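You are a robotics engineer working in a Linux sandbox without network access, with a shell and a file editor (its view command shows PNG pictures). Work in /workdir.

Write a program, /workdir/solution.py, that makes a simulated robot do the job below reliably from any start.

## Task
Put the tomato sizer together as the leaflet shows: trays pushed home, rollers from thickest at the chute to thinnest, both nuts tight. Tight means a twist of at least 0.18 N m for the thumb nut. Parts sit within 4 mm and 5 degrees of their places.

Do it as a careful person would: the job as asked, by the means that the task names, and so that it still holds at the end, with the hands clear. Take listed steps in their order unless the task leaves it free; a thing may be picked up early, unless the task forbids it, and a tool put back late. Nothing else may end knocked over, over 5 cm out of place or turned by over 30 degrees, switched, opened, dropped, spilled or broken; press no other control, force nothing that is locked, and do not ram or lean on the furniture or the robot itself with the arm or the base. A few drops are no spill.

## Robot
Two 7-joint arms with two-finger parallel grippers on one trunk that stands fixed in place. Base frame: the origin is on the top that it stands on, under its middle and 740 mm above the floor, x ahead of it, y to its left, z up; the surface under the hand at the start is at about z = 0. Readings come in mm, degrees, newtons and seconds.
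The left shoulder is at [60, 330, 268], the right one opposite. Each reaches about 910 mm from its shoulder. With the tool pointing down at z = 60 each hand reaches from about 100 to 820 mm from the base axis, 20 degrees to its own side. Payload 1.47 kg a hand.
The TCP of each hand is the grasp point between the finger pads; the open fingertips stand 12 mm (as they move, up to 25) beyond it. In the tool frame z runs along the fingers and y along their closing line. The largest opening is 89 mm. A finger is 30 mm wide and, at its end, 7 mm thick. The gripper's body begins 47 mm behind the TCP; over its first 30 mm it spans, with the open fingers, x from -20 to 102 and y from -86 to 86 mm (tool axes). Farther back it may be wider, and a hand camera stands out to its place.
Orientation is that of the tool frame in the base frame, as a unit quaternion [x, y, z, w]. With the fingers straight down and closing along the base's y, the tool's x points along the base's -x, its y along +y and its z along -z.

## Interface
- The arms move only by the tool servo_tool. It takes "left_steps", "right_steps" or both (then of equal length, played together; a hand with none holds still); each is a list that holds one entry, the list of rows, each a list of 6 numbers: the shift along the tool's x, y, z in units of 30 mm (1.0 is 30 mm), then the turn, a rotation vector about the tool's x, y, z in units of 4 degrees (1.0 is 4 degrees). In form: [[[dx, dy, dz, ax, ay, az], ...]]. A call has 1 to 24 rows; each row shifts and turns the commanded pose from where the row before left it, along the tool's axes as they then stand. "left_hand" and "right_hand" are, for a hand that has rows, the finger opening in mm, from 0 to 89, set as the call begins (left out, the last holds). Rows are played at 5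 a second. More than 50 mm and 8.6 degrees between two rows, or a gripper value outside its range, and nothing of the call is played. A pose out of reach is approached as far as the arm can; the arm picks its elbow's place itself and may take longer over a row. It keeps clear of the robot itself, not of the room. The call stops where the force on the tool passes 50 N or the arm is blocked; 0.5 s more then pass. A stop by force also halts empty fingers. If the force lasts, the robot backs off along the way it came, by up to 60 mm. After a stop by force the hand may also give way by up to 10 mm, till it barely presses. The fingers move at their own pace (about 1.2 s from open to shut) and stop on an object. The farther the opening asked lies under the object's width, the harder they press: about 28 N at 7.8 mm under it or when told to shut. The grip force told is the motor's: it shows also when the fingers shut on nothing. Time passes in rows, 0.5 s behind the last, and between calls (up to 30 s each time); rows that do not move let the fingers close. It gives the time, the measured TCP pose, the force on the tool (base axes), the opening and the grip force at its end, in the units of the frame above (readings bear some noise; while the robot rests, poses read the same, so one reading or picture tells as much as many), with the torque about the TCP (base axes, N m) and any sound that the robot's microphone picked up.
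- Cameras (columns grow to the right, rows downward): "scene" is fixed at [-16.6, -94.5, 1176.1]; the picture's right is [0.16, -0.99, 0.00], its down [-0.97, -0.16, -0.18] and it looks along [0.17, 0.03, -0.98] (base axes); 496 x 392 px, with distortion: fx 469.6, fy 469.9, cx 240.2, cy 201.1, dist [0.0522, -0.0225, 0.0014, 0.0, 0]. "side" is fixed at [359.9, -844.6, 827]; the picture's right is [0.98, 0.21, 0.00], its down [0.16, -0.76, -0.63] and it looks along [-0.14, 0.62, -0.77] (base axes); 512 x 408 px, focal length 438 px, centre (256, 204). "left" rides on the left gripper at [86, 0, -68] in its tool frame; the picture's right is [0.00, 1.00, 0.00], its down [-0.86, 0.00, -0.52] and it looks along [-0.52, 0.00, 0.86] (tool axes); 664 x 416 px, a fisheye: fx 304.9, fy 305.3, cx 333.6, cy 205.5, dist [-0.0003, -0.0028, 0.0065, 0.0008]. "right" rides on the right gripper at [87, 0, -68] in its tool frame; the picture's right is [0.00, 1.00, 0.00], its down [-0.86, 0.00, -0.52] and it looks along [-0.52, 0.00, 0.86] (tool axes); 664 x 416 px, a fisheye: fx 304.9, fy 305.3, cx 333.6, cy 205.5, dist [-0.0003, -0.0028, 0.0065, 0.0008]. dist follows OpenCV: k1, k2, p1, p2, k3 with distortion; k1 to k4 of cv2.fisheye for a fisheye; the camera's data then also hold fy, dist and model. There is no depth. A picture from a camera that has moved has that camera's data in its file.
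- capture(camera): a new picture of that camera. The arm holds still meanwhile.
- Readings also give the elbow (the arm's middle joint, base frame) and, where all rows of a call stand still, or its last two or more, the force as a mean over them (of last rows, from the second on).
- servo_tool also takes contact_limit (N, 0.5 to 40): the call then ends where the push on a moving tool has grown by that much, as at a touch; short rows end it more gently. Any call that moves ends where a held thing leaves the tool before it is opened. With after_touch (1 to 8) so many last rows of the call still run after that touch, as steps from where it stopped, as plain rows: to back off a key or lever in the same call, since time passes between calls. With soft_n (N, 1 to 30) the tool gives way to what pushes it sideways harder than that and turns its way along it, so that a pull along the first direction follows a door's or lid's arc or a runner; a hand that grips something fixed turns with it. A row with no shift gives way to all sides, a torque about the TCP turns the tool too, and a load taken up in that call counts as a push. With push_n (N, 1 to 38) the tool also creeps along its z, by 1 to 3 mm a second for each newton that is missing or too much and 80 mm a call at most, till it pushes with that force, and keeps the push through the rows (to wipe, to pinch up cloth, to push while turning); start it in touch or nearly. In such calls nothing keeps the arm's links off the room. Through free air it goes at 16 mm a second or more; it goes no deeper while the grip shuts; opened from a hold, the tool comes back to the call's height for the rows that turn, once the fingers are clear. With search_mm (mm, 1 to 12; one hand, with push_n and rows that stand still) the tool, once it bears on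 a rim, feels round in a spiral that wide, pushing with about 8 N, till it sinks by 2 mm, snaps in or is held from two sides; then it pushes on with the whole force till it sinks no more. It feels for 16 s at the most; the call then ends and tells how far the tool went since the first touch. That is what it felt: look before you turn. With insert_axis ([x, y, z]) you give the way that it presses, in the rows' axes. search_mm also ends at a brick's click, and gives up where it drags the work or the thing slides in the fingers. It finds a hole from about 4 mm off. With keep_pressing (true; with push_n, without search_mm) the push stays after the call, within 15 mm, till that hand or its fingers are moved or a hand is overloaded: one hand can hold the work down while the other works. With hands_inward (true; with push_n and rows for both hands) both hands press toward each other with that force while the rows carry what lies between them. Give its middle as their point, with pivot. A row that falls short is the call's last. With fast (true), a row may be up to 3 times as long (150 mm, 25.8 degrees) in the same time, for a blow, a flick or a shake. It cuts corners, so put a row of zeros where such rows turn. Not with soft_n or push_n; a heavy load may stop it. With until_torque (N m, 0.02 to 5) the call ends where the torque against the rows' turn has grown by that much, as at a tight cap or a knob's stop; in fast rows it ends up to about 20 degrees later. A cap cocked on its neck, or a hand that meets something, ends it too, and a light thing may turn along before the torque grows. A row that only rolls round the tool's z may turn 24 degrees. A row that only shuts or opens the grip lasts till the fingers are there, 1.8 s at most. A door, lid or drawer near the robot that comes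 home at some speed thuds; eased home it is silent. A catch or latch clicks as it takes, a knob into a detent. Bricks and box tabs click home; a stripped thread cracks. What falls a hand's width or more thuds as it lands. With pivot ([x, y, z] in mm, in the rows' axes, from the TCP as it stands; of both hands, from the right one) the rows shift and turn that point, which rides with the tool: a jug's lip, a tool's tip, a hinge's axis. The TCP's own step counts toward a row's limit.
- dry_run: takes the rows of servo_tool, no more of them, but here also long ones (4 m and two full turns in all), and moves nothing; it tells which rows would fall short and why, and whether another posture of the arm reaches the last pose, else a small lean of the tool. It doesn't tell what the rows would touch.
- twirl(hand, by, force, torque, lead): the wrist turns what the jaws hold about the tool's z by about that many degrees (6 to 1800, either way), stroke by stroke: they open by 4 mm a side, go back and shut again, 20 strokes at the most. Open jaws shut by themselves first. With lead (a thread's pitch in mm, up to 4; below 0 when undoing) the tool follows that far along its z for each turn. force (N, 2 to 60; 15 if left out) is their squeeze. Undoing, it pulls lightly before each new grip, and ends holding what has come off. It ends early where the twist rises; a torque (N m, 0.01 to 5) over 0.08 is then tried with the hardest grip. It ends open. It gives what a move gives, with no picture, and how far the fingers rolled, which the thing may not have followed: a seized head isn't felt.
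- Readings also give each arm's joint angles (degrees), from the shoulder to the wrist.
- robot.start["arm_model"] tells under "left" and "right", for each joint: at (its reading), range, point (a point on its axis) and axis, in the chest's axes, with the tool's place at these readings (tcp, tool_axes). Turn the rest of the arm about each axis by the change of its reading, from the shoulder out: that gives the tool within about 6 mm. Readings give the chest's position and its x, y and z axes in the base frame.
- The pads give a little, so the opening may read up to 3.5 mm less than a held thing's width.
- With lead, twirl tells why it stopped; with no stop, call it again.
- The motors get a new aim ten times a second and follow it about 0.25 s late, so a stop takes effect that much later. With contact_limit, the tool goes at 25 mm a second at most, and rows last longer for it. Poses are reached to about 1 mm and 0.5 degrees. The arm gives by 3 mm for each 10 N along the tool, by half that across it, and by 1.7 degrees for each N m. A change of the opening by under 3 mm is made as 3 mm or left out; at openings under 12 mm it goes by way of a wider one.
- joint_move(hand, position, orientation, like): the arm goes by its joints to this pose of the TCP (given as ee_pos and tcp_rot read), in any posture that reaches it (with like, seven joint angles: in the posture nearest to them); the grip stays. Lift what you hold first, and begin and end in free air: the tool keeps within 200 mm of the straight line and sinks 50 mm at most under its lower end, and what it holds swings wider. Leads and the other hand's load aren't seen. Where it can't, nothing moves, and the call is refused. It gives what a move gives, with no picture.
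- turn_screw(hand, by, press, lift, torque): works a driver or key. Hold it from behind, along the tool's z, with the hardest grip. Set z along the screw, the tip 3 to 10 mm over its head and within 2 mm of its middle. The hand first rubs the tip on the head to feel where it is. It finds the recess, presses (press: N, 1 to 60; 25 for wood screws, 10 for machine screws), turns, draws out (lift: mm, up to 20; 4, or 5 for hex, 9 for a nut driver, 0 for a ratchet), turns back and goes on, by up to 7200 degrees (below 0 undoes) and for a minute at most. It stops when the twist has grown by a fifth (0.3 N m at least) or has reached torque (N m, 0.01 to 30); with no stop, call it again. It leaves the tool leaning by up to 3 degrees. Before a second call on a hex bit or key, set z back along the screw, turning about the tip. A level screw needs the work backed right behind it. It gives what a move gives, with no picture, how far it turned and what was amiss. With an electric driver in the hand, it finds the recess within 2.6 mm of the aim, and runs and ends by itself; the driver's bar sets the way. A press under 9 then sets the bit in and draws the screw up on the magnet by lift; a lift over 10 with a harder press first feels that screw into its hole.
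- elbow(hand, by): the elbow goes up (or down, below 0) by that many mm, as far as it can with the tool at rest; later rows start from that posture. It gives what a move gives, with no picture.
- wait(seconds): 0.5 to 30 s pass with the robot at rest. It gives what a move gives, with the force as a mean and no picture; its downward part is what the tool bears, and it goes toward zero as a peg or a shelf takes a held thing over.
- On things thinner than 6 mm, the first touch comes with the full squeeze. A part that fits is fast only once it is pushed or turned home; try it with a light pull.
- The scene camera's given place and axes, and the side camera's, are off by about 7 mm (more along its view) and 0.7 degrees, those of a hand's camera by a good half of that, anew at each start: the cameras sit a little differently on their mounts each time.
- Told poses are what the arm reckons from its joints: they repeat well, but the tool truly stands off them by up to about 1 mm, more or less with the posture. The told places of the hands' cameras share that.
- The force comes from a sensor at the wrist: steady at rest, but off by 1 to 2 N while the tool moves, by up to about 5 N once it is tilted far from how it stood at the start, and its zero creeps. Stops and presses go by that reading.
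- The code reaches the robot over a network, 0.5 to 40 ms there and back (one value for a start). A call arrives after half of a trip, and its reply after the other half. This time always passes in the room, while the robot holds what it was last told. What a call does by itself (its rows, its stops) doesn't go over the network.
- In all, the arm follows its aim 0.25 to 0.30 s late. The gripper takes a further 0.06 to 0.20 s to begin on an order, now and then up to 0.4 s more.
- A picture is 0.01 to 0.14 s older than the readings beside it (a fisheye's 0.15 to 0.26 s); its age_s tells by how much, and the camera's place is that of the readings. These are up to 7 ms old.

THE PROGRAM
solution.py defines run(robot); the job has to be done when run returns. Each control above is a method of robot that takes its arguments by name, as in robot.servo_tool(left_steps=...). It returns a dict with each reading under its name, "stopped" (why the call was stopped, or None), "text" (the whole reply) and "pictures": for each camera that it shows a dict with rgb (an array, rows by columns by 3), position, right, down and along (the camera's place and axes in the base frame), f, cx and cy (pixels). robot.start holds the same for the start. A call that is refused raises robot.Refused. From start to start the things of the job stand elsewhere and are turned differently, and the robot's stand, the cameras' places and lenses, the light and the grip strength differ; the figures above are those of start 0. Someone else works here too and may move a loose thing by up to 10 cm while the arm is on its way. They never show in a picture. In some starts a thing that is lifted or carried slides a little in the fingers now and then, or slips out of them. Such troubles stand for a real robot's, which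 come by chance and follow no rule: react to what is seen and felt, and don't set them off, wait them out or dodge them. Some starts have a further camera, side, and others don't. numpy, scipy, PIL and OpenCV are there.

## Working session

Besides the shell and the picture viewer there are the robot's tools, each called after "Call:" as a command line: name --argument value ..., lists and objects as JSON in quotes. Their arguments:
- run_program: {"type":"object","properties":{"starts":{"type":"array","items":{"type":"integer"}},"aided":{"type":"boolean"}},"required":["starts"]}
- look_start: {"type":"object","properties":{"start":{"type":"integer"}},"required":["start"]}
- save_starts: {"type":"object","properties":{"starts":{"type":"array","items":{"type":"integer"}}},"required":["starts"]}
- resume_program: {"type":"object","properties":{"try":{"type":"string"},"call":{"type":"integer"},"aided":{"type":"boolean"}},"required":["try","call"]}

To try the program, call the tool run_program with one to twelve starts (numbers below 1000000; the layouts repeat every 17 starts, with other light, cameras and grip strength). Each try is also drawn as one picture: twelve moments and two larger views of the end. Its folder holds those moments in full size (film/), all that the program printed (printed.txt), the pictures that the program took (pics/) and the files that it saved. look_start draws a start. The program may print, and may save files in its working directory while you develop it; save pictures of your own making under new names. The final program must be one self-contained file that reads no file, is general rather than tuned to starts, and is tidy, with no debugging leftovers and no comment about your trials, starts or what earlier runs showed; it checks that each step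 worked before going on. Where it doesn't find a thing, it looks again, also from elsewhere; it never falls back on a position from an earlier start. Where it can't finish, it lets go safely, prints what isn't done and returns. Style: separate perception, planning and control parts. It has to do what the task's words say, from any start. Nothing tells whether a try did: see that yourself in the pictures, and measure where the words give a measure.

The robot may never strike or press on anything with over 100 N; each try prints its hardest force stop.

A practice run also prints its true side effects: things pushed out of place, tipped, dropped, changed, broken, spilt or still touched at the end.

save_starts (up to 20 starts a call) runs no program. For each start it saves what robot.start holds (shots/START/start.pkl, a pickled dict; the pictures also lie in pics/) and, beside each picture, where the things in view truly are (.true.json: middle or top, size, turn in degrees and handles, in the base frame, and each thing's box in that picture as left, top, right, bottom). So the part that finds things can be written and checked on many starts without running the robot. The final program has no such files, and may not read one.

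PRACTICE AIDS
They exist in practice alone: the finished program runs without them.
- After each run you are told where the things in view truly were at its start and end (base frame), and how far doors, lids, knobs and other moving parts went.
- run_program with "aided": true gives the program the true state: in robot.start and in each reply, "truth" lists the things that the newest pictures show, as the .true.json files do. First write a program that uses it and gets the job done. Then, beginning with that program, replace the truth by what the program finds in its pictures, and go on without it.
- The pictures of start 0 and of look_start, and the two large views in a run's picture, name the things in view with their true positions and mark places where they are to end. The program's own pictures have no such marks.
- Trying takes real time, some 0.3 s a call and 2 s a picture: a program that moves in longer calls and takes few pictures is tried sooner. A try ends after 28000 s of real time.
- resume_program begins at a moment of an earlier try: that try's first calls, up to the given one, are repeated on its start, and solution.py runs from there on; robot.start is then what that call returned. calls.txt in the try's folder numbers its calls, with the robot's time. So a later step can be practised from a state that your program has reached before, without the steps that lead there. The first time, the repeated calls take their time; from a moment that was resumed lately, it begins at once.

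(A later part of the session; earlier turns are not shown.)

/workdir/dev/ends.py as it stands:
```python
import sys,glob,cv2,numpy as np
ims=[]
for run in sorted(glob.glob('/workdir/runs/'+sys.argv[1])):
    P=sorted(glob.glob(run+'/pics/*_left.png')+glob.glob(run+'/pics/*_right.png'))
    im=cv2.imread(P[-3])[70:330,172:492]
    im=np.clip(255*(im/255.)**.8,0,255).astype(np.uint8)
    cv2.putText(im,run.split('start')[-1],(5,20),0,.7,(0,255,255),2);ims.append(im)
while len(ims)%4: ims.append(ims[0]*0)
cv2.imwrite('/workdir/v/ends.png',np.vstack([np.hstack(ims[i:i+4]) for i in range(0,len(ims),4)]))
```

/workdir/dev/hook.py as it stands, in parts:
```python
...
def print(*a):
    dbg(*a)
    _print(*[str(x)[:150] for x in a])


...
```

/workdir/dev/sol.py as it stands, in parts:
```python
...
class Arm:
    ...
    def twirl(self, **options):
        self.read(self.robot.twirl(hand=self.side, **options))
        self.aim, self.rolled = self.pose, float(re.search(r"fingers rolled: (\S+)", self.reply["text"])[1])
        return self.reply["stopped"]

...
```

Call:
run_program --starts '[105,106,107,108,109,110,111,112,113,114,115,116]'

```text
start 105: the program ran to its end; ended at 1136 s after 446 calls; force stops 0; side effects: none; picture: runs/042_start105/film.png
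truly, at the start (base frame, mm): catch tray middle [343.0, -479.0, 17.0], turned -14.0 degrees; catch tray middle [80.0, -499.0, 17.0], turned -105.0 degrees; catch tray middle [198.0, -207.0, 17.0], turned 23.0 degrees; thickest roller middle [226.0, 166.0, 30.0], turned -127.0 degrees; thick roller middle [296.0, 259.0, 30.0], turned -127.0 degrees; thin roller middle [192.0, 119.0, 30.0], turned -127.0 degrees; thinnest roller middle [261.0, 212.0, 30.0], turned -127.0 degrees; keeper bar middle [420.0, -462.0, 6.0], turned -91.0 degrees; keeper bar middle [475.0, -492.0, 6.0], turned -90.0 degrees; thumb nut middle [473.0, 47.0, 9.0], turned 103.0 degrees; thumb nut middle [495.0, 176.0, 9.0], turned -45.0 degrees; leaflet middle [610.0, -175.0, 133.0], turned -90.0 degrees; roller rack middle [243.0, 189.0, 17.0], turned -127.0 degrees
truly, at the end (base frame, mm): catch tray middle [377.0, -97.0, 21.0], turned -90.0 degrees; catch tray middle [377.0, -156.0, 21.0], turned -90.0 degrees; catch tray middle [377.0, -213.0, 21.0], turned -90.0 degrees; thickest roller middle [399.0, -71.0, 70.0], turned -90.0 degrees; thick roller middle [399.0, -127.0, 70.0], turned -90.0 degrees; thin roller middle [399.0, -182.0, 70.0], turned -90.0 degrees; thinnest roller middle [401.0, -239.0, 70.0], turned 90.0 degrees; keeper bar middle [452.0, -155.0, 84.0], turned 90.0 degrees; keeper bar middle [348.0, -154.0, 84.0], turned 90.0 degrees; thumb nut middle [348.0, -155.0, 99.0], turned 2.0 degrees; thumb nut middle [452.0, -155.0, 99.0], turned -144.0 degrees; guide roller middle [265.0, 460.0, 25.0], turned -90.0 degrees; hub flange middle [280.0, 875.0, 25.0], turned -90.0 degrees; guide roller middle [265.0, 390.0, 25.0], turned -90.0 degrees; retaining cap middle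 [345.0, 460.0, 8.0], turned -90.0 degrees
Trying again: the part slipped out of the left hand.
Trying again: the part slipped out of the left hand.
Trying again: the fingers didn't close on the keeper bar.
Trying again: the part slipped out of the right hand.
The sizer is put together.

start 106: the program ran to its end; ended at 919 s after 370 calls; force stops 0; side effects: none; picture: runs/042_start106/film.png
truly, at the start (base frame, mm): catch tray middle [220.0, -467.0, 17.0], turned 63.0 degrees; catch tray middle [292.0, -624.0, 17.0], turned -40.0 degrees; catch tray middle [252.0, -316.0, 17.0], turned 53.0 degrees; thickest roller middle [186.0, 98.0, 30.0], turned -106.0 degrees; thick roller middle [217.0, 209.0, 30.0], turned -106.0 degrees; thin roller middle [170.0, 42.0, 30.0], turned -106.0 degrees; thinnest roller middle [201.0, 153.0, 30.0], turned -106.0 degrees; keeper bar middle [420.0, -456.0, 6.0], turned -85.0 degrees; keeper bar middle [614.0, -536.0, 6.0], turned -133.0 degrees; thumb nut middle [422.0, 74.0, 9.0], turned 35.0 degrees; thumb nut middle [323.0, 175.0, 9.0], turned -98.0 degrees; leaflet middle [621.0, -173.0, 133.0], turned -87.0 degrees; roller rack middle [193.0, 125.0, 17.0], turned -106.0 degrees
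truly, at the end (base frame, mm): catch tray middle [377.0, -97.0, 21.0], turned -90.0 degrees; catch tray middle [377.0, -155.0, 21.0], turned -90.0 degrees; catch tray middle [377.0, -213.0, 21.0], turned -90.0 degrees; thickest roller middle [400.0, -72.0, 70.0], turned -90.0 degrees; thick roller middle [401.0, -127.0, 70.0], turned -90.0 degrees; thin roller middle [399.0, -183.0, 70.0], turned -90.0 degrees; thinnest roller middle [400.0, -239.0, 70.0], turned 90.0 degrees; keeper bar middle [452.0, -156.0, 84.0], turned 90.0 degrees; keeper bar middle [348.0, -155.0, 84.0], turned -90.0 degrees; thumb nut middle [348.0, -155.0, 99.0], turned 175.0 degrees; thumb nut middle [452.0, -155.0, 99.0], turned -20.0 degrees; guide roller middle [265.0, 460.0, 25.0], turned -90.0 degrees; guide roller middle [265.0, 390.0, 25.0], turned -90.0 degrees; retaining cap middle [345.0, 460.0, 8.0], turned -90.0 degrees
The sizer is put together.

start 107: the program ran to its end; ended at 938 s after 349 calls; force stops 0; side effects: none; picture: runs/042_start107/film.png
truly, at the start (base frame, mm): catch tray middle [198.0, -286.0, 17.0], turned -112.0 degrees; catch tray middle [400.0, -244.0, 17.0], turned -117.0 degrees; catch tray middle [171.0, -119.0, 17.0], turned 143.0 degrees; thickest roller middle [281.0, 317.0, 30.0], turned -65.0 degrees; thick roller middle [231.0, 422.0, 30.0], turned -65.0 degrees; thin roller middle [305.0, 264.0, 30.0], turned -65.0 degrees; thinnest roller middle [256.0, 369.0, 30.0], turned -65.0 degrees; keeper bar middle [338.0, -413.0, 6.0], turned -11.0 degrees; keeper bar middle [524.0, -348.0, 6.0], turned -93.0 degrees; thumb nut middle [531.0, 285.0, 9.0], turned -97.0 degrees; thumb nut middle [457.0, 387.0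, 9.0], turned -148.0 degrees; leaflet middle [606.0, 23.0, 133.0], turned -90.0 degrees; roller rack middle [269.0, 342.0, 17.0], turned -65.0 degrees
truly, at the end (base frame, mm): catch tray middle [377.0, 103.0, 21.0], turned -90.0 degrees; catch tray middle [377.0, 45.0, 21.0], turned -90.0 degrees; catch tray middle [377.0, -13.0, 21.0], turned -90.0 degrees; thickest roller middle [401.0, 129.0, 70.0], turned -90.0 degrees; thick roller middle [400.0, 74.0, 70.0], turned -90.0 degrees; thin roller middle [401.0, 17.0, 70.0], turned -90.0 degrees; thinnest roller middle [401.0, -39.0, 70.0], turned -90.0 degrees; keeper bar middle [349.0, 45.0, 84.0], turned 90.0 degrees; keeper bar middle [452.0, 45.0, 84.0], turned -90.0 degrees; thumb nut middle [348.0, 45.0, 99.0], turned -167.0 degrees; thumb nut middle [452.0, 45.0, 99.0], turned 143.0 degrees; guide roller middle [265.0, 660.0, 25.0], turned -90.0 degrees; guide roller middle [265.0, 590.0, 25.0], turned -90.0 degrees; retaining cap middle [345.0, 660.0, 8.0], turned -90.0 degrees; retaining cap middle [345.0, 590.0, 8.0], turned -90.0 degrees; peel plate middle [425.0, 625.0, 36.0], turned -90.0 degrees
The sizer is put together.

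start 108: the program ran to its end; ended at 987 s after 383 calls; force stops 0; side effects: none; picture: runs/042_start108/film.png
truly, at the start (base frame, mm): catch tray middle [256.0, -358.0, 17.0], turned -69.0 degrees; catch tray middle [343.0, -504.0, 17.0], turned 10.0 degrees; catch tray middle [161.0, -108.0, 17.0], turned -135.0 degrees; thickest roller middle [280.0, 209.0, 30.0], turned -74.0 degrees; thick roller middle [247.0, 320.0, 30.0], turned -74.0 degrees; thin roller middle [296.0, 153.0, 30.0], turned -74.0 degrees; thinnest roller middle [264.0, 264.0, 30.0], turned -74.0 degrees; keeper bar middle [433.0, -404.0, 6.0], turned -83.0 degrees; keeper bar middle [492.0, -312.0, 6.0], turned -95.0 degrees; thumb nut middle [429.0, 163.0, 9.0], turned 133.0 degrees; thumb nut middle [395.0, 342.0, 9.0], turned 36.0 degrees; roller rack middle [272.0, 236.0, 17.0], turned -74.0 degrees; leaflet middle [629.0, -55.0, 133.0], turned -90.0 degrees
truly, at the end (base frame, mm): catch tray middle [377.0, 3.0, 21.0], turned -90.0 degrees; catch tray middle [377.0, -56.0, 21.0], turned -90.0 degrees; catch tray middle [377.0, -113.0, 21.0], turned -90.0 degrees; thickest roller middle [400.0, 30.0, 70.0], turned -90.0 degrees; thick roller middle [400.0, -27.0, 70.0], turned -90.0 degrees; thin roller middle [400.0, -83.0, 70.0], turned -90.0 degrees; thinnest roller middle [399.0, -139.0, 70.0], turned 90.0 degrees; keeper bar middle [453.0, -55.0, 84.0], turned 90.0 degrees; keeper bar middle [349.0, -54.0, 84.0], turned -90.0 degrees; thumb nut middle [348.0, -55.0, 99.0], turned 62.0 degrees; thumb nut middle [452.0, -55.0, 99.0], turned 63.0 degrees; guide roller middle [265.0, 560.0, 25.0], turned -90.0 degrees; guide roller middle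 [265.0, 490.0, 25.0], turned -90.0 degrees; retaining cap middle [345.0, 560.0, 8.0], turned -90.0 degrees; retaining cap middle [345.0, 490.0, 8.0], turned -90.0 degrees; peel plate middle [425.0, 525.0, 36.0], turned -90.0 degrees
Trying again: the fingers don't get down to the yellow tray.
The sizer is put together.

start 109: the program ran to its end; ended at 975 s after 378 calls; force stops 0; side effects: none; picture: runs/042_start109/film.png
truly, at the start (base frame, mm): catch tray middle [314.0, -376.0, 17.0], turned -103.0 degrees; catch tray middle [227.0, -510.0, 17.0], turned -79.0 degrees; catch tray middle [159.0, -193.0, 17.0], turned 152.0 degrees; thickest roller middle [243.0, 218.0, 30.0], turned -86.0 degrees; thick roller middle [235.0, 334.0, 30.0], turned -86.0 degrees; thin roller middle [247.0, 160.0, 30.0], turned -86.0 degrees; thinnest roller middle [239.0, 276.0, 30.0], turned -86.0 degrees; keeper bar middle [419.0, -382.0, 6.0], turned -94.0 degrees; keeper bar middle [513.0, -385.0, 6.0], turned -71.0 degrees; thumb nut middle [342.0, 186.0, 9.0], turned 83.0 degrees; thumb nut middle [366.0, 336.0, 9.0], turned 87.0 degrees; leaflet middle [603.0, -33.0, 133.0], turned -87.0 degrees; roller rack middle [242.0, 246.0, 17.0], turned -86.0 degrees
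truly, at the end (base frame, mm): catch tray middle [377.0, 2.0, 21.0], turned -90.0 degrees; catch tray middle [377.0, -56.0, 21.0], turned -90.0 degrees; catch tray middle [377.0, -113.0, 21.0], turned -90.0 degrees; thickest roller middle [400.0, 29.0, 70.0], turned -90.0 degrees; thick roller middle [400.0, -26.0, 70.0], turned -90.0 degrees; thin roller middle [399.0, -83.0, 70.0], turned -90.0 degrees; thinnest roller middle [400.0, -139.0, 70.0], turned 90.0 degrees; keeper bar middle [453.0, -54.0, 84.0], turned -90.0 degrees; keeper bar middle [348.0, -55.0, 84.0], turned 90.0 degrees; thumb nut middle [348.0, -55.0, 99.0], turned 31.0 degrees; thumb nut middle [452.0, -55.0, 99.0], turned 40.0 degrees; guide roller middle [265.0, 560.0, 25.0], turned -90.0 degrees; guide roller middle [265.0, 490.0, 25.0], turned -90.0 degrees; retaining cap middle [345.0, 560.0, 8.0], turned -90.0 degrees; retaining cap middle [345.0, 490.0, 8.0], turned -90.0 degrees; peel plate middle [425.0, 525.0, 36.0], turned -90.0 degrees
Trying again: the fingers didn't close on the yellow tray.
The sizer is put together.

start 110: the program ran to its end; ended at 960 s after 368 calls; force stops 0; side effects: none; picture: runs/042_start110/film.png
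truly, at the start (base frame, mm): catch tray middle [251.0, -298.0, 17.0], turned 91.0 degrees; catch tray middle [303.0, -431.0, 17.0], turned 81.0 degrees; catch tray middle [134.0, -47.0, 17.0], turned -144.0 degrees; thickest roller middle [336.0, 296.0, 30.0], turned -85.0 degrees; thick roller middle [326.0, 411.0, 30.0], turned -85.0 degrees; thin roller middle [341.0, 238.0, 30.0], turned -85.0 degrees; thinnest roller middle [331.0, 353.0, 30.0], turned -85.0 degrees; keeper bar middle [403.0, -318.0, 6.0], turned -92.0 degrees; keeper bar middle [547.0, -344.0, 6.0], turned 147.0 degrees; thumb nut middle [457.0, 203.0, 9.0], turned 172.0 degrees; thumb nut middle [455.0, 437.0, 9.0], turned 145.0 degrees; leaflet middle [624.0, -2.0, 133.0], turned -92.0 degrees; roller rack middle [334.0, 324.0, 17.0], turned -85.0 degrees
truly, at the end (base frame, mm): catch tray middle [377.0, 53.0, 21.0], turned -90.0 degrees; catch tray middle [377.0, -5.0, 21.0], turned -90.0 degrees; catch tray middle [377.0, -63.0, 21.0], turned -90.0 degrees; thickest roller middle [401.0, 79.0, 70.0], turned -90.0 degrees; thick roller middle [399.0, 23.0, 70.0], turned -90.0 degrees; thin roller middle [400.0, -33.0, 70.0], turned -90.0 degrees; thinnest roller middle [401.0, -90.0, 70.0], turned -90.0 degrees; keeper bar middle [452.0, -5.0, 84.0], turned -90.0 degrees; keeper bar middle [348.0, -5.0, 84.0], turned -90.0 degrees; thumb nut middle [348.0, -5.0, 99.0], turned 149.0 degrees; thumb nut middle [452.0, -5.0, 99.0], turned 100.0 degrees; guide roller middle [265.0, 610.0, 25.0], turned -90.0 degrees; guide roller middle [265.0, 540.0, 25.0], turned -90.0 degrees; retaining cap middle [345.0, 610.0, 8.0], turned -90.0 degrees; retaining cap middle [345.0, 540.0, 8.0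], turned -90.0 degrees; peel plate middle [425.0, 575.0, 36.0], turned -90.0 degrees
The sizer is put together.

start 111: the program ran to its end; ended at 959 s after 359 calls; force stops 0; side effects: none; picture: runs/042_start111/film.png
truly, at the start (base frame, mm): catch tray middle [312.0, -436.0, 17.0], turned -118.0 degrees; catch tray middle [310.0, -572.0, 17.0], turned -103.0 degrees; catch tray middle [238.0, -189.0, 17.0], turned 29.0 degrees; thickest roller middle [206.0, 121.0, 30.0], turned -94.0 degrees; thick roller middle [213.0, 237.0, 30.0], turned -94.0 degrees; thin roller middle [203.0, 63.0, 30.0], turned -94.0 degrees; thinnest roller middle [210.0, 179.0, 30.0], turned -94.0 degrees; keeper bar middle [424.0, -502.0, 6.0], turned -92.0 degrees; keeper bar middle [567.0, -514.0, 6.0], turned -137.0 degrees; thumb nut middle [390.0, 139.0, 9.0], turned -124.0 degrees; thumb nut middle [438.0, 212.0, 9.0], turned 128.0 degrees; leaflet middle [629.0, -155.0, 133.0], turned -90.0 degrees
truly, at the end (base frame, mm): catch tray middle [377.0, -97.0, 21.0], turned -91.0 degrees; catch tray middle [377.0, -155.0, 21.0], turned -90.0 degrees; catch tray middle [377.0, -213.0, 21.0], turned -90.0 degrees; thickest roller middle [400.0, -71.0, 70.0], turned -90.0 degrees; thick roller middle [401.0, -127.0, 70.0], turned -90.0 degrees; thin roller middle [399.0, -184.0, 70.0], turned -90.0 degrees; thinnest roller middle [401.0, -239.0, 70.0], turned 90.0 degrees; keeper bar middle [453.0, -155.0, 84.0], turned 90.0 degrees; keeper bar middle [348.0, -155.0, 84.0], turned -90.0 degrees; thumb nut middle [452.0, -155.0, 99.0], turned 171.0 degrees; thumb nut middle [348.0, -155.0, 99.0], turned 86.0 degrees; hub flange middle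 [280.0, 875.0, 25.0], turned -90.0 degrees; guide roller middle [265.0, 390.0, 25.0], turned -90.0 degrees; retaining cap middle [345.0, 460.0, 8.0], turned -90.0 degrees
The sizer is put together.

start 112: the program ran to its end; ended at 1057 s after 438 calls; force stops 0; side effects: none; picture: runs/042_start112/film.png
truly, at the start (base frame, mm): catch tray middle [354.0, -751.0, 17.0], turned 93.0 degrees; catch tray middle [192.0, -828.0, 17.0], turned -62.0 degrees; catch tray middle [192.0, -560.0, 17.0], turned -73.0 degrees; thickest roller middle [210.0, -159.0, 30.0], turned -77.0 degrees; thick roller middle [185.0, -46.0, 30.0], turned -77.0 degrees; thin roller middle [223.0, -216.0, 30.0], turned -77.0 degrees; thinnest roller middle [198.0, -103.0, 30.0], turned -77.0 degrees; keeper bar middle [501.0, -768.0, 6.0], turned -89.0 degrees; keeper bar middle [460.0, -761.0, 6.0], turned -88.0 degrees; thumb nut middle [467.0, -205.0, 9.0], turned -90.0 degrees; thumb nut middle [511.0, -132.0, 9.0], turned -165.0 degrees; guide roller middle [265.0, 90.0, 25.0], turned -90.0 degrees; peel plate middle [425.0, 125.0, 36.0], turned -90.0 degrees; retaining cap middle [345.0, 90.0, 8.0], turned -90.0 degrees; roller rack middle [204.0, -132.0, 17.0], turned -77.0 degrees; guide roller middle [265.0, 160.0, 25.0], turned -90.0 degrees
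truly, at the end (base frame, mm): catch tray middle [377.0, -397.0, 21.0], turned -90.0 degrees; catch tray middle [377.0, -456.0, 21.0], turned -90.0 degrees; catch tray middle [377.0, -513.0, 21.0], turned -90.0 degrees; thickest roller middle [401.0, -371.0, 70.0], turned -90.0 degrees; thick roller middle [401.0, -427.0, 70.0], turned -90.0 degrees; thin roller middle [400.0, -483.0, 70.0], turned -90.0 degrees; thinnest roller middle [401.0, -539.0, 70.0], turned -90.0 degrees; keeper bar middle [348.0, -456.0, 84.0], turned -90.0 degrees; keeper bar middle [453.0, -455.0, 84.0], turned -90.0 degrees; thumb nut middle [452.0, -455.0, 99.0], turned -131.0 degrees; thumb nut middle [348.0, -455.0, 99.0], turned 111.0 degrees; basil label roll middle [275.0, 690.0, 23.0], turned -90.0 degrees; hub flange middle [280.0, 575.0, 25.0], turned -90.0 degrees; cover flange middle [420.0, 575.0, 9.0], turned -90.0 degrees
Trying again: the part slipped out of the right hand.
Trying again: the part slipped out of the right hand.
The sizer is put together.

start 113: the program ran to its end; ended at 962 s after 353 calls; force stops 0; side effects: none; picture: runs/042_start113/film.png
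truly, at the start (base frame, mm): catch tray middle [219.0, -307.0, 17.0], turned 46.0 degrees; catch tray middle [211.0, -471.0, 17.0], turned 62.0 degrees; catch tray middle [85.0, -104.0, 17.0], turned -103.0 degrees; thickest roller middle [176.0, 121.0, 30.0], turned -109.0 degrees; thick roller middle [215.0, 231.0, 30.0], turned -109.0 degrees; thin roller middle [157.0, 66.0, 30.0], turned -109.0 degrees; thinnest roller middle [195.0, 176.0, 30.0], turned -109.0 degrees; keeper bar middle [382.0, -380.0, 6.0], turned -104.0 degrees; keeper bar middle [471.0, -368.0, 6.0], turned 86.0 degrees; thumb nut middle [368.0, 318.0, 9.0], turned 98.0 degrees; thumb nut middle [406.0, 226.0, 9.0], turned -90.0 degrees; leaflet middle [546.0, 11.0, 133.0], turned -92.0 degrees; roller rack middle [186.0, 148.0, 17.0], turned -109.0 degrees
truly, at the end (base frame, mm): catch tray middle [327.0, 3.0, 21.0], turned -89.0 degrees; catch tray middle [327.0, -54.0, 21.0], turned -90.0 degrees; catch tray middle [327.0, -113.0, 21.0], turned -90.0 degrees; thickest roller middle [350.0, 29.0, 70.0], turned -90.0 degrees; thick roller middle [350.0, -27.0, 70.0], turned -90.0 degrees; thin roller middle [350.0, -83.0, 70.0], turned -90.0 degrees; thinnest roller middle [350.0, -139.0, 70.0], turned -90.0 degrees; keeper bar middle [403.0, -55.0, 84.0], turned -90.0 degrees; keeper bar middle [299.0, -55.0, 84.0], turned 90.0 degrees; thumb nut middle [298.0, -55.0, 99.0], turned -10.0 degrees; thumb nut middle [402.0, -55.0, 99.0], turned -101.0 degrees; guide roller middle [215.0, 560.0, 25.0], turned -90.0 degrees; guide roller middle [215.0, 490.0, 25.0], turned -90.0 degrees; retaining cap middle [295.0, 560.0, 8.0], turned -90.0 degrees; retaining cap middle [295.0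, 490.0, 8.0], turned -90.0 degrees; peel plate middle [375.0, 525.0, 36.0], turned -90.0 degrees
The sizer is put together.

start 114: the program ran to its end; ended at 954 s after 373 calls; force stops 0; side effects: none; picture: runs/042_start114/film.png
truly, at the start (base frame, mm): catch tray middle [116.0, -714.0, 17.0], turned -162.0 degrees; catch tray middle [342.0, -869.0, 17.0], turned -139.0 degrees; catch tray middle [252.0, -640.0, 17.0], turned 91.0 degrees; thickest roller middle [259.0, -147.0, 30.0], turned -55.0 degrees; thick roller middle [193.0, -52.0, 30.0], turned -55.0 degrees; thin roller middle [292.0, -194.0, 30.0], turned -55.0 degrees; thinnest roller middle [226.0, -99.0, 30.0], turned -55.0 degrees; keeper bar middle [569.0, -777.0, 6.0], turned 111.0 degrees; keeper bar middle [463.0, -767.0, 6.0], turned -76.0 degrees; thumb nut middle [412.0, -209.0, 9.0], turned -140.0 degrees; thumb nut middle [568.0, -112.0, 9.0], turned 41.0 degrees; guide roller middle [265.0, 90.0, 25.0], turned -90.0 degrees; roller rack middle [243.0, -123.0, 17.0], turned -55.0 degrees; peel plate middle [425.0, 125.0, 36.0], turned -90.0 degrees; retaining cap middle [345.0, 90.0, 8.0], turned -90.0 degrees; guide roller middle [265.0, 160.0, 25.0], turned -90.0 degrees
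truly, at the end (base frame, mm): catch tray middle [377.0, -397.0, 21.0], turned -90.0 degrees; catch tray middle [377.0, -456.0, 21.0], turned -90.0 degrees; catch tray middle [377.0, -514.0, 21.0], turned -90.0 degrees; thickest roller middle [400.0, -371.0, 70.0], turned -90.0 degrees; thick roller middle [400.0, -427.0, 70.0], turned -90.0 degrees; thin roller middle [399.0, -483.0, 70.0], turned 89.0 degrees; thinnest roller middle [401.0, -540.0, 70.0], turned -90.0 degrees; keeper bar middle [349.0, -455.0, 84.0], turned 90.0 degrees; keeper bar middle [453.0, -455.0, 84.0], turned -90.0 degrees; thumb nut middle [348.0, -455.0, 99.0], turned 143.0 degrees; thumb nut middle [452.0, -455.0, 99.0], turned -3.0 degrees; basil label roll middle [275.0, 690.0, 23.0], turned -90.0 degrees; hub flange middle [280.0, 575.0, 25.0], turned -90.0 degrees; cover flange middle [420.0, 575.0, 9.0], turned -90.0 degrees
Trying again: the part slipped out of the right hand.
Trying again: the part slipped out of the right hand.
The sizer is put together.

start 115: the program ran to its end; ended at 930 s after 350 calls; force stops 0; side effects: none; picture: runs/042_start115/film.png
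truly, at the start (base frame, mm): catch tray middle [232.0, -315.0, 17.0], turned 86.0 degrees; catch tray middle [282.0, -450.0, 17.0], turned 77.0 degrees; catch tray middle [206.0, -208.0, 17.0], turned 111.0 degrees; thickest roller middle [383.0, 280.0, 30.0], turned -77.0 degrees; thick roller middle [355.0, 393.0, 30.0], turned -77.0 degrees; thin roller middle [396.0, 224.0, 30.0], turned -77.0 degrees; thinnest roller middle [369.0, 337.0, 30.0], turned -77.0 degrees; keeper bar middle [410.0, -360.0, 6.0], turned -90.0 degrees; keeper bar middle [576.0, -394.0, 6.0], turned -134.0 degrees; thumb nut middle [547.0, 206.0, 9.0], turned -57.0 degrees; thumb nut middle [609.0, 234.0, 9.0], turned -99.0 degrees; roller rack middle [376.0, 308.0, 17.0], turned -77.0 degrees; leaflet middle [598.0, -59.0, 133.0], turned -99.0 degrees; retaining cap middle [345.0, 490.0, 8.0], turned -90.0 degrees; peel plate middle [425.0, 525.0, 36.0], turned -90.0 degrees; guide roller middle [265.0, 490.0, 25.0], turned -90.0 degrees
truly, at the end (base frame, mm): catch tray middle [377.0, 2.0, 21.0], turned -90.0 degrees; catch tray middle [377.0, -55.0, 21.0], turned -90.0 degrees; catch tray middle [377.0, -113.0, 21.0], turned -90.0 degrees; thickest roller middle [401.0, 29.0, 70.0], turned -90.0 degrees; thick roller middle [400.0, -27.0, 70.0], turned -90.0 degrees; thin roller middle [399.0, -83.0, 70.0], turned -90.0 degrees; thinnest roller middle [401.0, -139.0, 70.0], turned -90.0 degrees; keeper bar middle [453.0, -55.0, 84.0], turned -90.0 degrees; keeper bar middle [348.0, -56.0, 84.0], turned -90.0 degrees; thumb nut middle [348.0, -55.0, 99.0], turned -114.0 degrees; thumb nut middle [452.0, -55.0, 99.0], turned -177.0 degrees; guide roller middle [265.0,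 560.0, 25.0], turned -90.0 degrees; guide roller middle [265.0, 490.0, 25.0], turned -90.0 degrees; retaining cap middle [345.0, 560.0, 8.0], turned -90.0 degrees; retaining cap middle [345.0, 490.0, 8.0], turned -90.0 degrees; peel plate middle [425.0, 525.0, 36.0], turned -90.0 degrees
The sizer is put together.

start 116: the program ran to its end; ended at 976 s after 365 calls; force stops 0; side effects: none; picture: runs/042_start116/film.png
truly, at the start (base frame, mm): catch tray middle [187.0, -518.0, 17.0], turned -95.0 degrees; catch tray middle [236.0, -699.0, 17.0], turned 57.0 degrees; catch tray middle [219.0, -309.0, 17.0], turned -164.0 degrees; thickest roller middle [182.0, -89.0, 30.0], turned -97.0 degrees; thick roller middle [197.0, 26.0, 30.0], turned -97.0 degrees; thin roller middle [174.0, -146.0, 30.0], turned -97.0 degrees; thinnest roller middle [189.0, -31.0, 30.0], turned -97.0 degrees; keeper bar middle [400.0, -573.0, 6.0], turned -90.0 degrees; keeper bar middle [588.0, -604.0, 6.0], turned -145.0 degrees; thumb nut middle [481.0, 55.0, 9.0], turned 147.0 degrees; thumb nut middle [350.0, 90.0, 9.0], turned 14.0 degrees; leaflet middle [621.0, -261.0, 133.0], turned -89.0 degrees
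truly, at the end (base frame, mm): catch tray middle [377.0, -197.0, 21.0], turned -90.0 degrees; catch tray middle [377.0, -255.0, 21.0], turned -90.0 degrees; catch tray middle [377.0, -314.0, 21.0], turned -90.0 degrees; thickest roller middle [401.0, -171.0, 70.0], turned -89.0 degrees; thick roller middle [399.0, -226.0, 70.0], turned -90.0 degrees; thin roller middle [400.0, -284.0, 70.0], turned -90.0 degrees; thinnest roller middle [400.0, -340.0, 70.0], turned -90.0 degrees; keeper bar middle [453.0, -256.0, 84.0], turned 90.0 degrees; keeper bar middle [347.0, -254.0, 84.0], turned -90.0 degrees; thumb nut middle [452.0, -255.0, 99.0], turned 58.0 degrees; thumb nut middle [348.0, -255.0, 99.0], turned -31.0 degrees; guide roller middle [265.0, 360.0, 25.0], turned -90.0 degrees; cover flange middle [420.0, 775.0, 9.0], turned -90.0 degrees
Trying again: the part slipped out of the right hand.
The sizer is put together.
```

```bash
cd /workdir && python dev/ends.py '042*' && grep twirl runs/042_start116/calls.txt && cat > solution.py <<'E'
def run(robot):
    print([line for line in robot.start["text"].splitlines() if "stopped" in line or "roll" in line or "twist" in line])
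    side = min(("left", "right"), key=lambda s: robot.start[s + "_ee_pos"][2])
    r = robot.twirl(hand=side, by=90, torque=0.2)
    print([line for line in r["text"].splitlines() if "stopped" in line or "roll" in line or "twist" in line])
E
```

```text
315 670.9 s twirl
316 733.0 s twirl
317 757.8 s twirl
343 857.7 s twirl
344 919.1 s twirl
345 943.5 s twirl
```

View /workdir/v/ends.png

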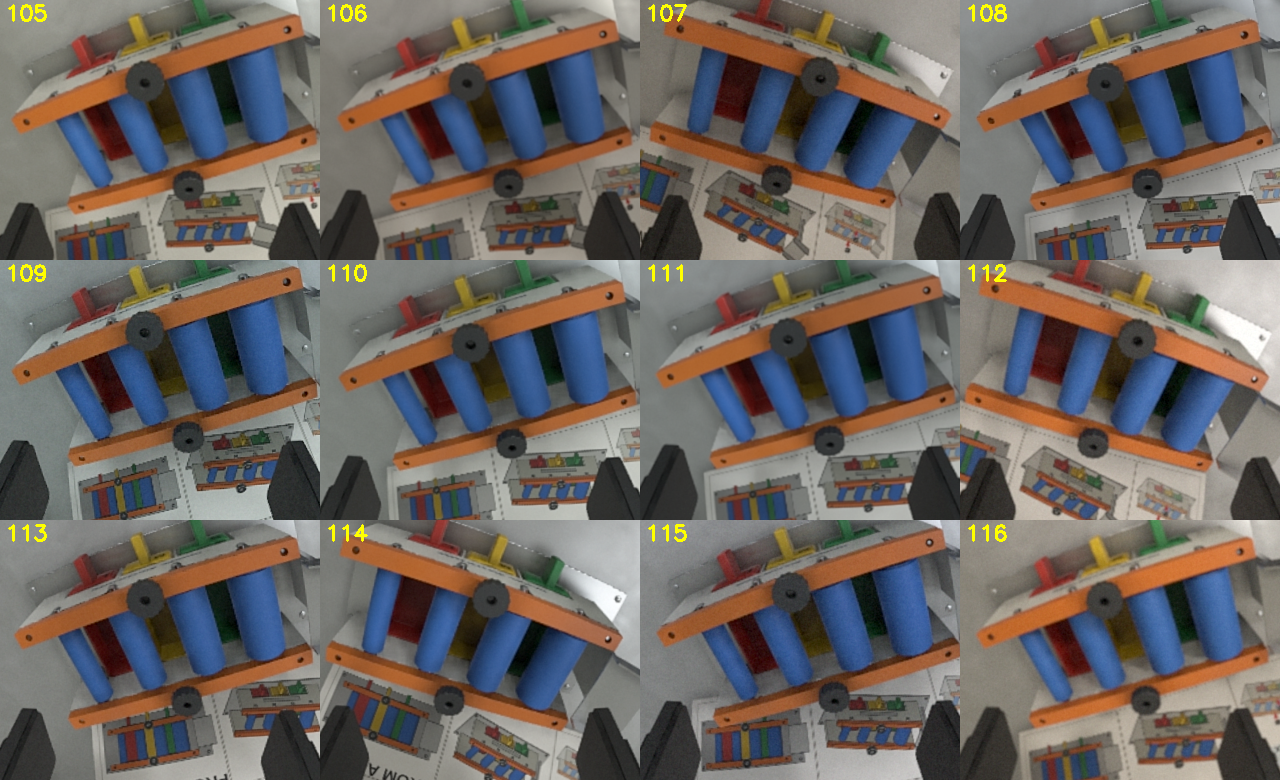

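Call:
resume_program --try "042_start116" --call 345

```text
start 116: the program ran to its end; ended at 956 s after 1 calls; force stops 0; side effects: none; picture: runs/043_start116/film.png
truly, at the start (base frame, mm): catch tray middle [187.0, -518.0, 17.0], turned -95.0 degrees; catch tray middle [236.0, -699.0, 17.0], turned 57.0 degrees; catch tray middle [219.0, -309.0, 17.0], turned -164.0 degrees; thickest roller middle [182.0, -89.0, 30.0], turned -97.0 degrees; thick roller middle [197.0, 26.0, 30.0], turned -97.0 degrees; thin roller middle [174.0, -146.0, 30.0], turned -97.0 degrees; thinnest roller middle [189.0, -31.0, 30.0], turned -97.0 degrees; keeper bar middle [400.0, -573.0, 6.0], turned -90.0 degrees; keeper bar middle [588.0, -604.0, 6.0], turned -145.0 degrees; thumb nut middle [481.0, 55.0, 9.0], turned 147.0 degrees; thumb nut middle [350.0, 90.0, 9.0], turned 14.0 degrees; leaflet middle [621.0, -261.0, 133.0], turned -89.0 degrees
truly, at the end (base frame, mm): catch tray middle [377.0, -197.0, 21.0], turned -90.0 degrees; catch tray middle [377.0, -255.0, 21.0], turned -90.0 degrees; catch tray middle [377.0, -314.0, 21.0], turned -90.0 degrees; thickest roller middle [401.0, -171.0, 70.0], turned -89.0 degrees; thick roller middle [399.0, -226.0, 70.0], turned -90.0 degrees; thin roller middle [400.0, -284.0, 70.0], turned -90.0 degrees; thinnest roller middle [400.0, -340.0, 70.0], turned -90.0 degrees; keeper bar middle [453.0, -256.0, 84.0], turned 90.0 degrees; keeper bar middle [347.0, -254.0, 84.0], turned -90.0 degrees; thumb nut middle [452.0, -255.0, 99.0], turned 58.0 degrees; thumb nut middle [348.0, -255.0, 99.0], turned -32.0 degrees; leaflet middle [621.0, -261.0, 133.0], turned -89.0 degrees; roller rack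 middle [186.0, -60.0, 17.0], turned -97.0 degrees; hub flange middle [280.0, 775.0, 25.0], turned -90.0 degrees; guide roller middle [265.0, 360.0, 25.0], turned -90.0 degrees; cover flange middle [420.0, 775.0, 9.0], turned -90.0 degrees
['fingers rolled: 133.0', 'stopped: the twist at the wrist rose to the torque asked for']
['fingers rolled: 0.0', 'stopped: the twist at the wrist rose to the torque asked for']
```

```bash
cd /workdir && cp dev/final_v8.py solution.py && md5sum solution.py && cmp solution.py runs/042_start116/solution.py && echo same && sed -n 1,32p solution.py && grep -n "^# \|#  *[a-z]" solution.py | head -50
```

```text
6e6c48f39904611426ede5341dff9307  solution.py
same
"""Assembles the tomato sizer: trays, rollers, keeper bars, thumb nuts.

Perception fits models of the sizer and its parts to the pictures of the hand cameras (Scene).
Planning chooses arms, grasps and routes that keep clear of what was seen (Planner).
Control moves the arms (Arm), fits one part after the other and checks each step (Job).

Units are mm, degrees and newtons. Poses are 4 x 4 matrices in the base frame.
"""
import collections
import copy
import functools
import heapq
import itertools
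import re
from dataclasses import dataclass

import cv2
import numpy as np
from scipy import ndimage
from scipy.spatial.transform import Rotation


# =============================================================================
# Geometry
# =============================================================================

def shift(x=0.0, y=0.0, z=0.0):
    pose = np.eye(4)
    pose[:3, 3] = x, y, z
    return pose


23:# =============================================================================
24:# Geometry
25:# =============================================================================
125:# =============================================================================
126:# Models
127:# =============================================================================
128:# The sizer's own axes: origin on the table between the studs, x from the front
129:# wall to the back wall, y toward the chute. A part's own axes: x along it, z up,
130:# origin in the middle of its underside (of a roller: on its axis).
449:# =============================================================================
450:# Perception
451:# =============================================================================
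1137:# =============================================================================
1138:# Planning
1139:# =============================================================================
1629:# =============================================================================
1630:# Control
1631:# =============================================================================
```

Call:
run_program --starts '[117,118,119,120,121]'

```text
start 117: the program ran to its end; ended at 958 s after 364 calls; force stops 0; side effects: none; picture: runs/044_start117/film.png
truly, at the start (base frame, mm): catch tray middle [247.0, -462.0, 17.0], turned -99.0 degrees; catch tray middle [281.0, -569.0, 17.0], turned -95.0 degrees; catch tray middle [218.0, -332.0, 17.0], turned -117.0 degrees; thickest roller middle [254.0, 141.0, 30.0], turned -60.0 degrees; thick roller middle [196.0, 242.0, 30.0], turned -60.0 degrees; thin roller middle [283.0, 91.0, 30.0], turned -60.0 degrees; thinnest roller middle [225.0, 192.0, 30.0], turned -60.0 degrees; keeper bar middle [444.0, -505.0, 6.0], turned -88.0 degrees; keeper bar middle [486.0, -289.0, 6.0], turned -90.0 degrees; thumb nut middle [448.0, 130.0, 9.0], turned 54.0 degrees; thumb nut middle [540.0, 132.0, 9.0], turned 142.0 degrees; leaflet middle [621.0, -172.0, 133.0], turned -92.0 degrees; roller rack middle [240.0, 166.0, 17.0], turned -60.0 degrees
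truly, at the end (base frame, mm): catch tray middle [377.0, -98.0, 21.0], turned -90.0 degrees; catch tray middle [377.0, -155.0, 21.0], turned -90.0 degrees; catch tray middle [377.0, -213.0, 21.0], turned -90.0 degrees; thickest roller middle [400.0, -71.0, 70.0], turned -90.0 degrees; thick roller middle [401.0, -128.0, 70.0], turned 90.0 degrees; thin roller middle [400.0, -182.0, 70.0], turned -90.0 degrees; thinnest roller middle [400.0, -239.0, 70.0], turned 90.0 degrees; keeper bar middle [452.0, -155.0, 84.0], turned 90.0 degrees; keeper bar middle [348.0, -156.0, 84.0], turned 90.0 degrees; thumb nut middle [452.0, -155.0, 99.0], turned 161.0 degrees; thumb nut middle [348.0, -155.0, 99.0], turned 75.0 degrees; guide roller middle [265.0, 460.0, 25.0], turned -90.0 degrees; hub flange middle [280.0, 875.0, 25.0], turned -90.0 degrees; guide roller middle [265.0, 390.0, 25.0], turned -90.0 degrees; retaining cap middle [345.0, 460.0, 8.0], turned -90.0 degrees
The sizer is put together.

start 118: the program ran to its end; ended at 1218 s after 478 calls; force stops 0; side effects: none; picture: runs/044_start118/film.png
truly, at the start (base frame, mm): catch tray middle [207.0, -370.0, 17.0], turned -71.0 degrees; catch tray middle [104.0, -479.0, 17.0], turned -103.0 degrees; catch tray middle [130.0, -179.0, 17.0], turned -152.0 degrees; thickest roller middle [232.0, 206.0, 30.0], turned -120.0 degrees; thick roller middle [291.0, 306.0, 30.0], turned -120.0 degrees; thin roller middle [203.0, 156.0, 30.0], turned -120.0 degrees; thinnest roller middle [262.0, 256.0, 30.0], turned -120.0 degrees; keeper bar middle [337.0, -446.0, 6.0], turned -90.0 degrees; keeper bar middle [466.0, -488.0, 6.0], turned 36.0 degrees; thumb nut middle [387.0, 122.0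, 9.0], turned 12.0 degrees; thumb nut middle [558.0, 194.0, 9.0], turned -98.0 degrees; leaflet middle [567.0, -126.0, 133.0], turned -89.0 degrees; roller rack middle [247.0, 231.0, 17.0], turned -120.0 degrees; retaining cap middle [295.0, 440.0, 8.0], turned -90.0 degrees; peel plate middle [375.0, 475.0, 36.0], turned -90.0 degrees
truly, at the end (base frame, mm): catch tray middle [327.0, -48.0, 21.0], turned -90.0 degrees; catch tray middle [327.0, -105.0, 21.0], turned -90.0 degrees; catch tray middle [327.0, -163.0, 21.0], turned -90.0 degrees; thickest roller middle [350.0, -21.0, 70.0], turned -90.0 degrees; thick roller middle [351.0, -77.0, 70.0], turned -90.0 degrees; thin roller middle [349.0, -133.0, 70.0], turned -90.0 degrees; thinnest roller middle [350.0, -189.0, 70.0], turned -90.0 degrees; keeper bar middle [298.0, -104.0, 84.0], turned 90.0 degrees; keeper bar middle [402.0, -105.0, 84.0], turned 90.0 degrees; thumb nut middle [298.0, -105.0, 99.0], turned 61.0 degrees; thumb nut middle [402.0, -105.0, 99.0], turned -118.0 degrees; guide roller middle [215.0, 510.0, 25.0], turned -90.0 degrees; guide roller middle [215.0, 440.0, 25.0], turned -90.0 degrees; retaining cap middle [295.0, 510.0, 8.0], turned -90.0 degrees; retaining cap middle [295.0, 440.0, 8.0], turned -90.0 degrees; peel plate middle [375.0, 475.0, 36.0], turned -90.0 degrees
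Trying again: the part slipped out of the right hand.
Trying again: the part slipped out of the left hand.
The sizer is put together.

start 119: the program ran to its end; ended at 1449 s after 552 calls; force stops 0; side effects: none; picture: runs/044_start119/film.png
truly, at the start (base frame, mm): catch tray middle [262.0, -387.0, 17.0], turned -93.0 degrees; catch tray middle [179.0, -525.0, 17.0], turned -21.0 degrees; catch tray middle [118.0, -190.0, 17.0], turned 42.0 degrees; thickest roller middle [286.0, 252.0, 30.0], turned -117.0 degrees; thick roller middle [338.0, 355.0, 30.0], turned -117.0 degrees; thin roller middle [259.0, 200.0, 30.0], turned -117.0 degrees; thinnest roller middle [312.0, 304.0, 30.0], turned -117.0 degrees; keeper bar middle [366.0, -418.0, 6.0], turned -92.0 degrees; keeper bar middle [420.0, -410.0, 6.0], turned -89.0 degrees; thumb nut middle [395.0, 95.0, 9.0], turned 100.0 degrees; thumb nut middle [475.0, 181.0, 9.0], turned 122.0 degrees; leaflet middle [579.0, -105.0, 133.0], turned -90.0 degrees; roller rack middle [299.0, 277.0, 17.0], turned -117.0 degrees
truly, at the end (base frame, mm): catch tray middle [327.0, -48.0, 21.0], turned -90.0 degrees; catch tray middle [327.0, -106.0, 21.0], turned -90.0 degrees; catch tray middle [327.0, -163.0, 21.0], turned -90.0 degrees; thickest roller middle [350.0, -21.0, 70.0], turned -90.0 degrees; thick roller middle [350.0, -78.0, 70.0], turned -90.0 degrees; thin roller middle [350.0, -133.0, 70.0], turned -90.0 degrees; thinnest roller middle [350.0, -189.0, 70.0], turned -90.0 degrees; keeper bar middle [403.0, -105.0, 84.0], turned 90.0 degrees; keeper bar middle [298.0, -105.0, 84.0], turned 90.0 degrees; thumb nut middle [298.0, -105.0, 99.0], turned -156.0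 degrees; thumb nut middle [402.0, -105.0, 99.0], turned 110.0 degrees; guide roller middle [215.0, 510.0, 25.0], turned -90.0 degrees; guide roller middle [215.0, 440.0, 25.0], turned -90.0 degrees; retaining cap middle [295.0, 510.0, 8.0], turned -90.0 degrees; retaining cap middle [295.0, 440.0, 8.0], turned -90.0 degrees; peel plate middle [375.0, 475.0, 36.0], turned -90.0 degrees
Trying again: the keeper bar isn't seen as expected between the fingers.
Trying again: the part slipped out of the left hand.
The sizer is put together.

start 120: the program ran to its end; ended at 968 s after 357 calls; force stops 0; side effects: none; picture: runs/044_start120/film.png
truly, at the start (base frame, mm): catch tray middle [296.0, -610.0, 17.0], turned -89.0 degrees; catch tray middle [238.0, -776.0, 17.0], turned 154.0 degrees; catch tray middle [203.0, -415.0, 17.0], turned 134.0 degrees; thickest roller middle [229.0, -52.0, 30.0], turned -50.0 degrees; thick roller middle [155.0, 38.0, 30.0], turned -50.0 degrees; thin roller middle [266.0, -96.0, 30.0], turned -50.0 degrees; thinnest roller middle [192.0, -7.0, 30.0], turned -50.0 degrees; keeper bar middle [416.0, -622.0, 6.0], turned -98.0 degrees; keeper bar middle [480.0, -620.0, 6.0], turned 93.0 degrees; thumb nut middle [439.0, -84.0, 9.0], turned -82.0 degrees; thumb nut middle [643.0, -35.0, 9.0], turned 125.0 degrees; roller rack middle [211.0, -30.0, 17.0], turned -50.0 degrees; retaining cap middle [345.0, 190.0, 8.0], turned -90.0 degrees; peel plate middle [425.0, 225.0, 36.0], turned -90.0 degrees; guide roller middle [265.0, 190.0, 25.0], turned -90.0 degrees; plate stand middle [425.0, 225.0, 8.0], turned -90.0 degrees
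truly, at the end (base frame, mm): catch tray middle [377.0, -297.0, 21.0], turned -90.0 degrees; catch tray middle [377.0, -355.0, 21.0], turned -90.0 degrees; catch tray middle [377.0, -412.0, 21.0], turned -90.0 degrees; thickest roller middle [400.0, -271.0, 70.0], turned -90.0 degrees; thick roller middle [401.0, -327.0, 70.0], turned -90.0 degrees; thin roller middle [401.0, -383.0, 70.0], turned -90.0 degrees; thinnest roller middle [399.0, -440.0, 70.0], turned -90.0 degrees; keeper bar middle [452.0, -356.0, 84.0], turned -90.0 degrees; keeper bar middle [347.0, -356.0, 84.0], turned 90.0 degrees; thumb nut middle [452.0, -355.0, 99.0], turned -123.0 degrees; thumb nut middle [348.0, -355.0, 99.0], turned 78.0 degrees
Trying again: the tray didn't come down on the plate.
The sizer is put together.

start 121: the program ran to its end; ended at 1017 s after 381 calls; force stops 0; side effects: none; picture: runs/044_start121/film.png
truly, at the start (base frame, mm): catch tray middle [201.0, -246.0, 17.0], turned -101.0 degrees; catch tray middle [264.0, -367.0, 17.0], turned -132.0 degrees; catch tray middle [227.0, -96.0, 17.0], turned -99.0 degrees; thickest roller middle [216.0, 242.0, 30.0], turned -105.0 degrees; thick roller middle [245.0, 354.0, 30.0], turned -105.0 degrees; thin roller middle [201.0, 186.0, 30.0], turned -105.0 degrees; thinnest roller middle [231.0, 298.0, 30.0], turned -105.0 degrees; keeper bar middle [405.0, -337.0, 6.0], turned -93.0 degrees; keeper bar middle [446.0, -304.0, 6.0], turned -91.0 degrees; thumb nut middle [587.0, 341.0, 9.0], turned 25.0 degrees; thumb nut middle [557.0, 414.0, 9.0], turned -143.0 degrees; leaflet middle [591.0, 58.0, 133.0], turned -87.0 degrees; roller rack middle [223.0, 270.0, 17.0], turned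 -105.0 degrees
truly, at the end (base frame, mm): catch tray middle [377.0, 103.0, 21.0], turned -90.0 degrees; catch tray middle [377.0, 45.0, 21.0], turned -90.0 degrees; catch tray middle [377.0, -14.0, 21.0], turned -90.0 degrees; thickest roller middle [401.0, 129.0, 70.0], turned -90.0 degrees; thick roller middle [401.0, 73.0, 70.0], turned -90.0 degrees; thin roller middle [400.0, 17.0, 70.0], turned -90.0 degrees; thinnest roller middle [401.0, -40.0, 70.0], turned -90.0 degrees; keeper bar middle [453.0, 45.0, 84.0], turned -90.0 degrees; keeper bar middle [349.0, 45.0, 84.0], turned -90.0 degrees; thumb nut middle [452.0, 45.0, 99.0], turned -49.0 degrees; thumb nut middle [348.0, 45.0, 99.0], turned -162.0 degrees; guide roller middle [265.0, 660.0, 25.0], turned -90.0 degrees; guide roller middle [265.0, 590.0, 25.0], turned -90.0 degrees; retaining cap middle [345.0, 660.0, 8.0], turned -90.0 degrees; retaining cap middle [345.0, 590.0, 8.0], turned -90.0 degrees; peel plate middle [425.0, 625.0, 36.0], turned -90.0 degrees
Trying again: the fingers didn't close on the red tray.
The sizer is put together.
```

```bash
cd /workdir && python dev/ends.py '044*' && md5sum solution.py && cmp solution.py runs/044_start121/solution.py && echo same; cat runs/042_*/printed.txt runs/044_*/printed.txt | sed 's/left\|right/*/; s/\(green\|yellow\|red\) tray/tray/' | sort | uniq -c; grep -l slipped runs/042_*/printed.txt runs/044_*/printed.txt | wc -l
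```

```text
6e6c48f39904611426ede5341dff9307  solution.py
same
     17 The sizer is put together.
      1 Trying again: the fingers didn't close on the keeper bar.
      2 Trying again: the fingers didn't close on the tray.
      1 Trying again: the fingers don't get down to the tray.
      1 Trying again: the keeper bar isn't seen as expected between the fingers.
     11 Trying again: the part slipped out of the * hand.
      1 Trying again: the tray didn't come down on the plate.
6
```

View /workdir/v/ends.png

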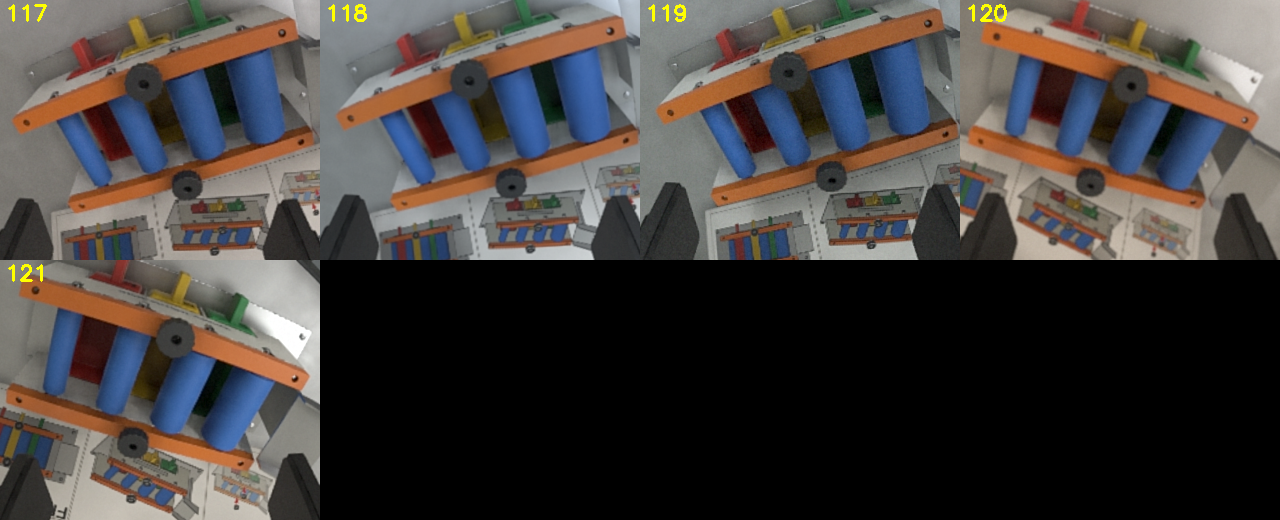

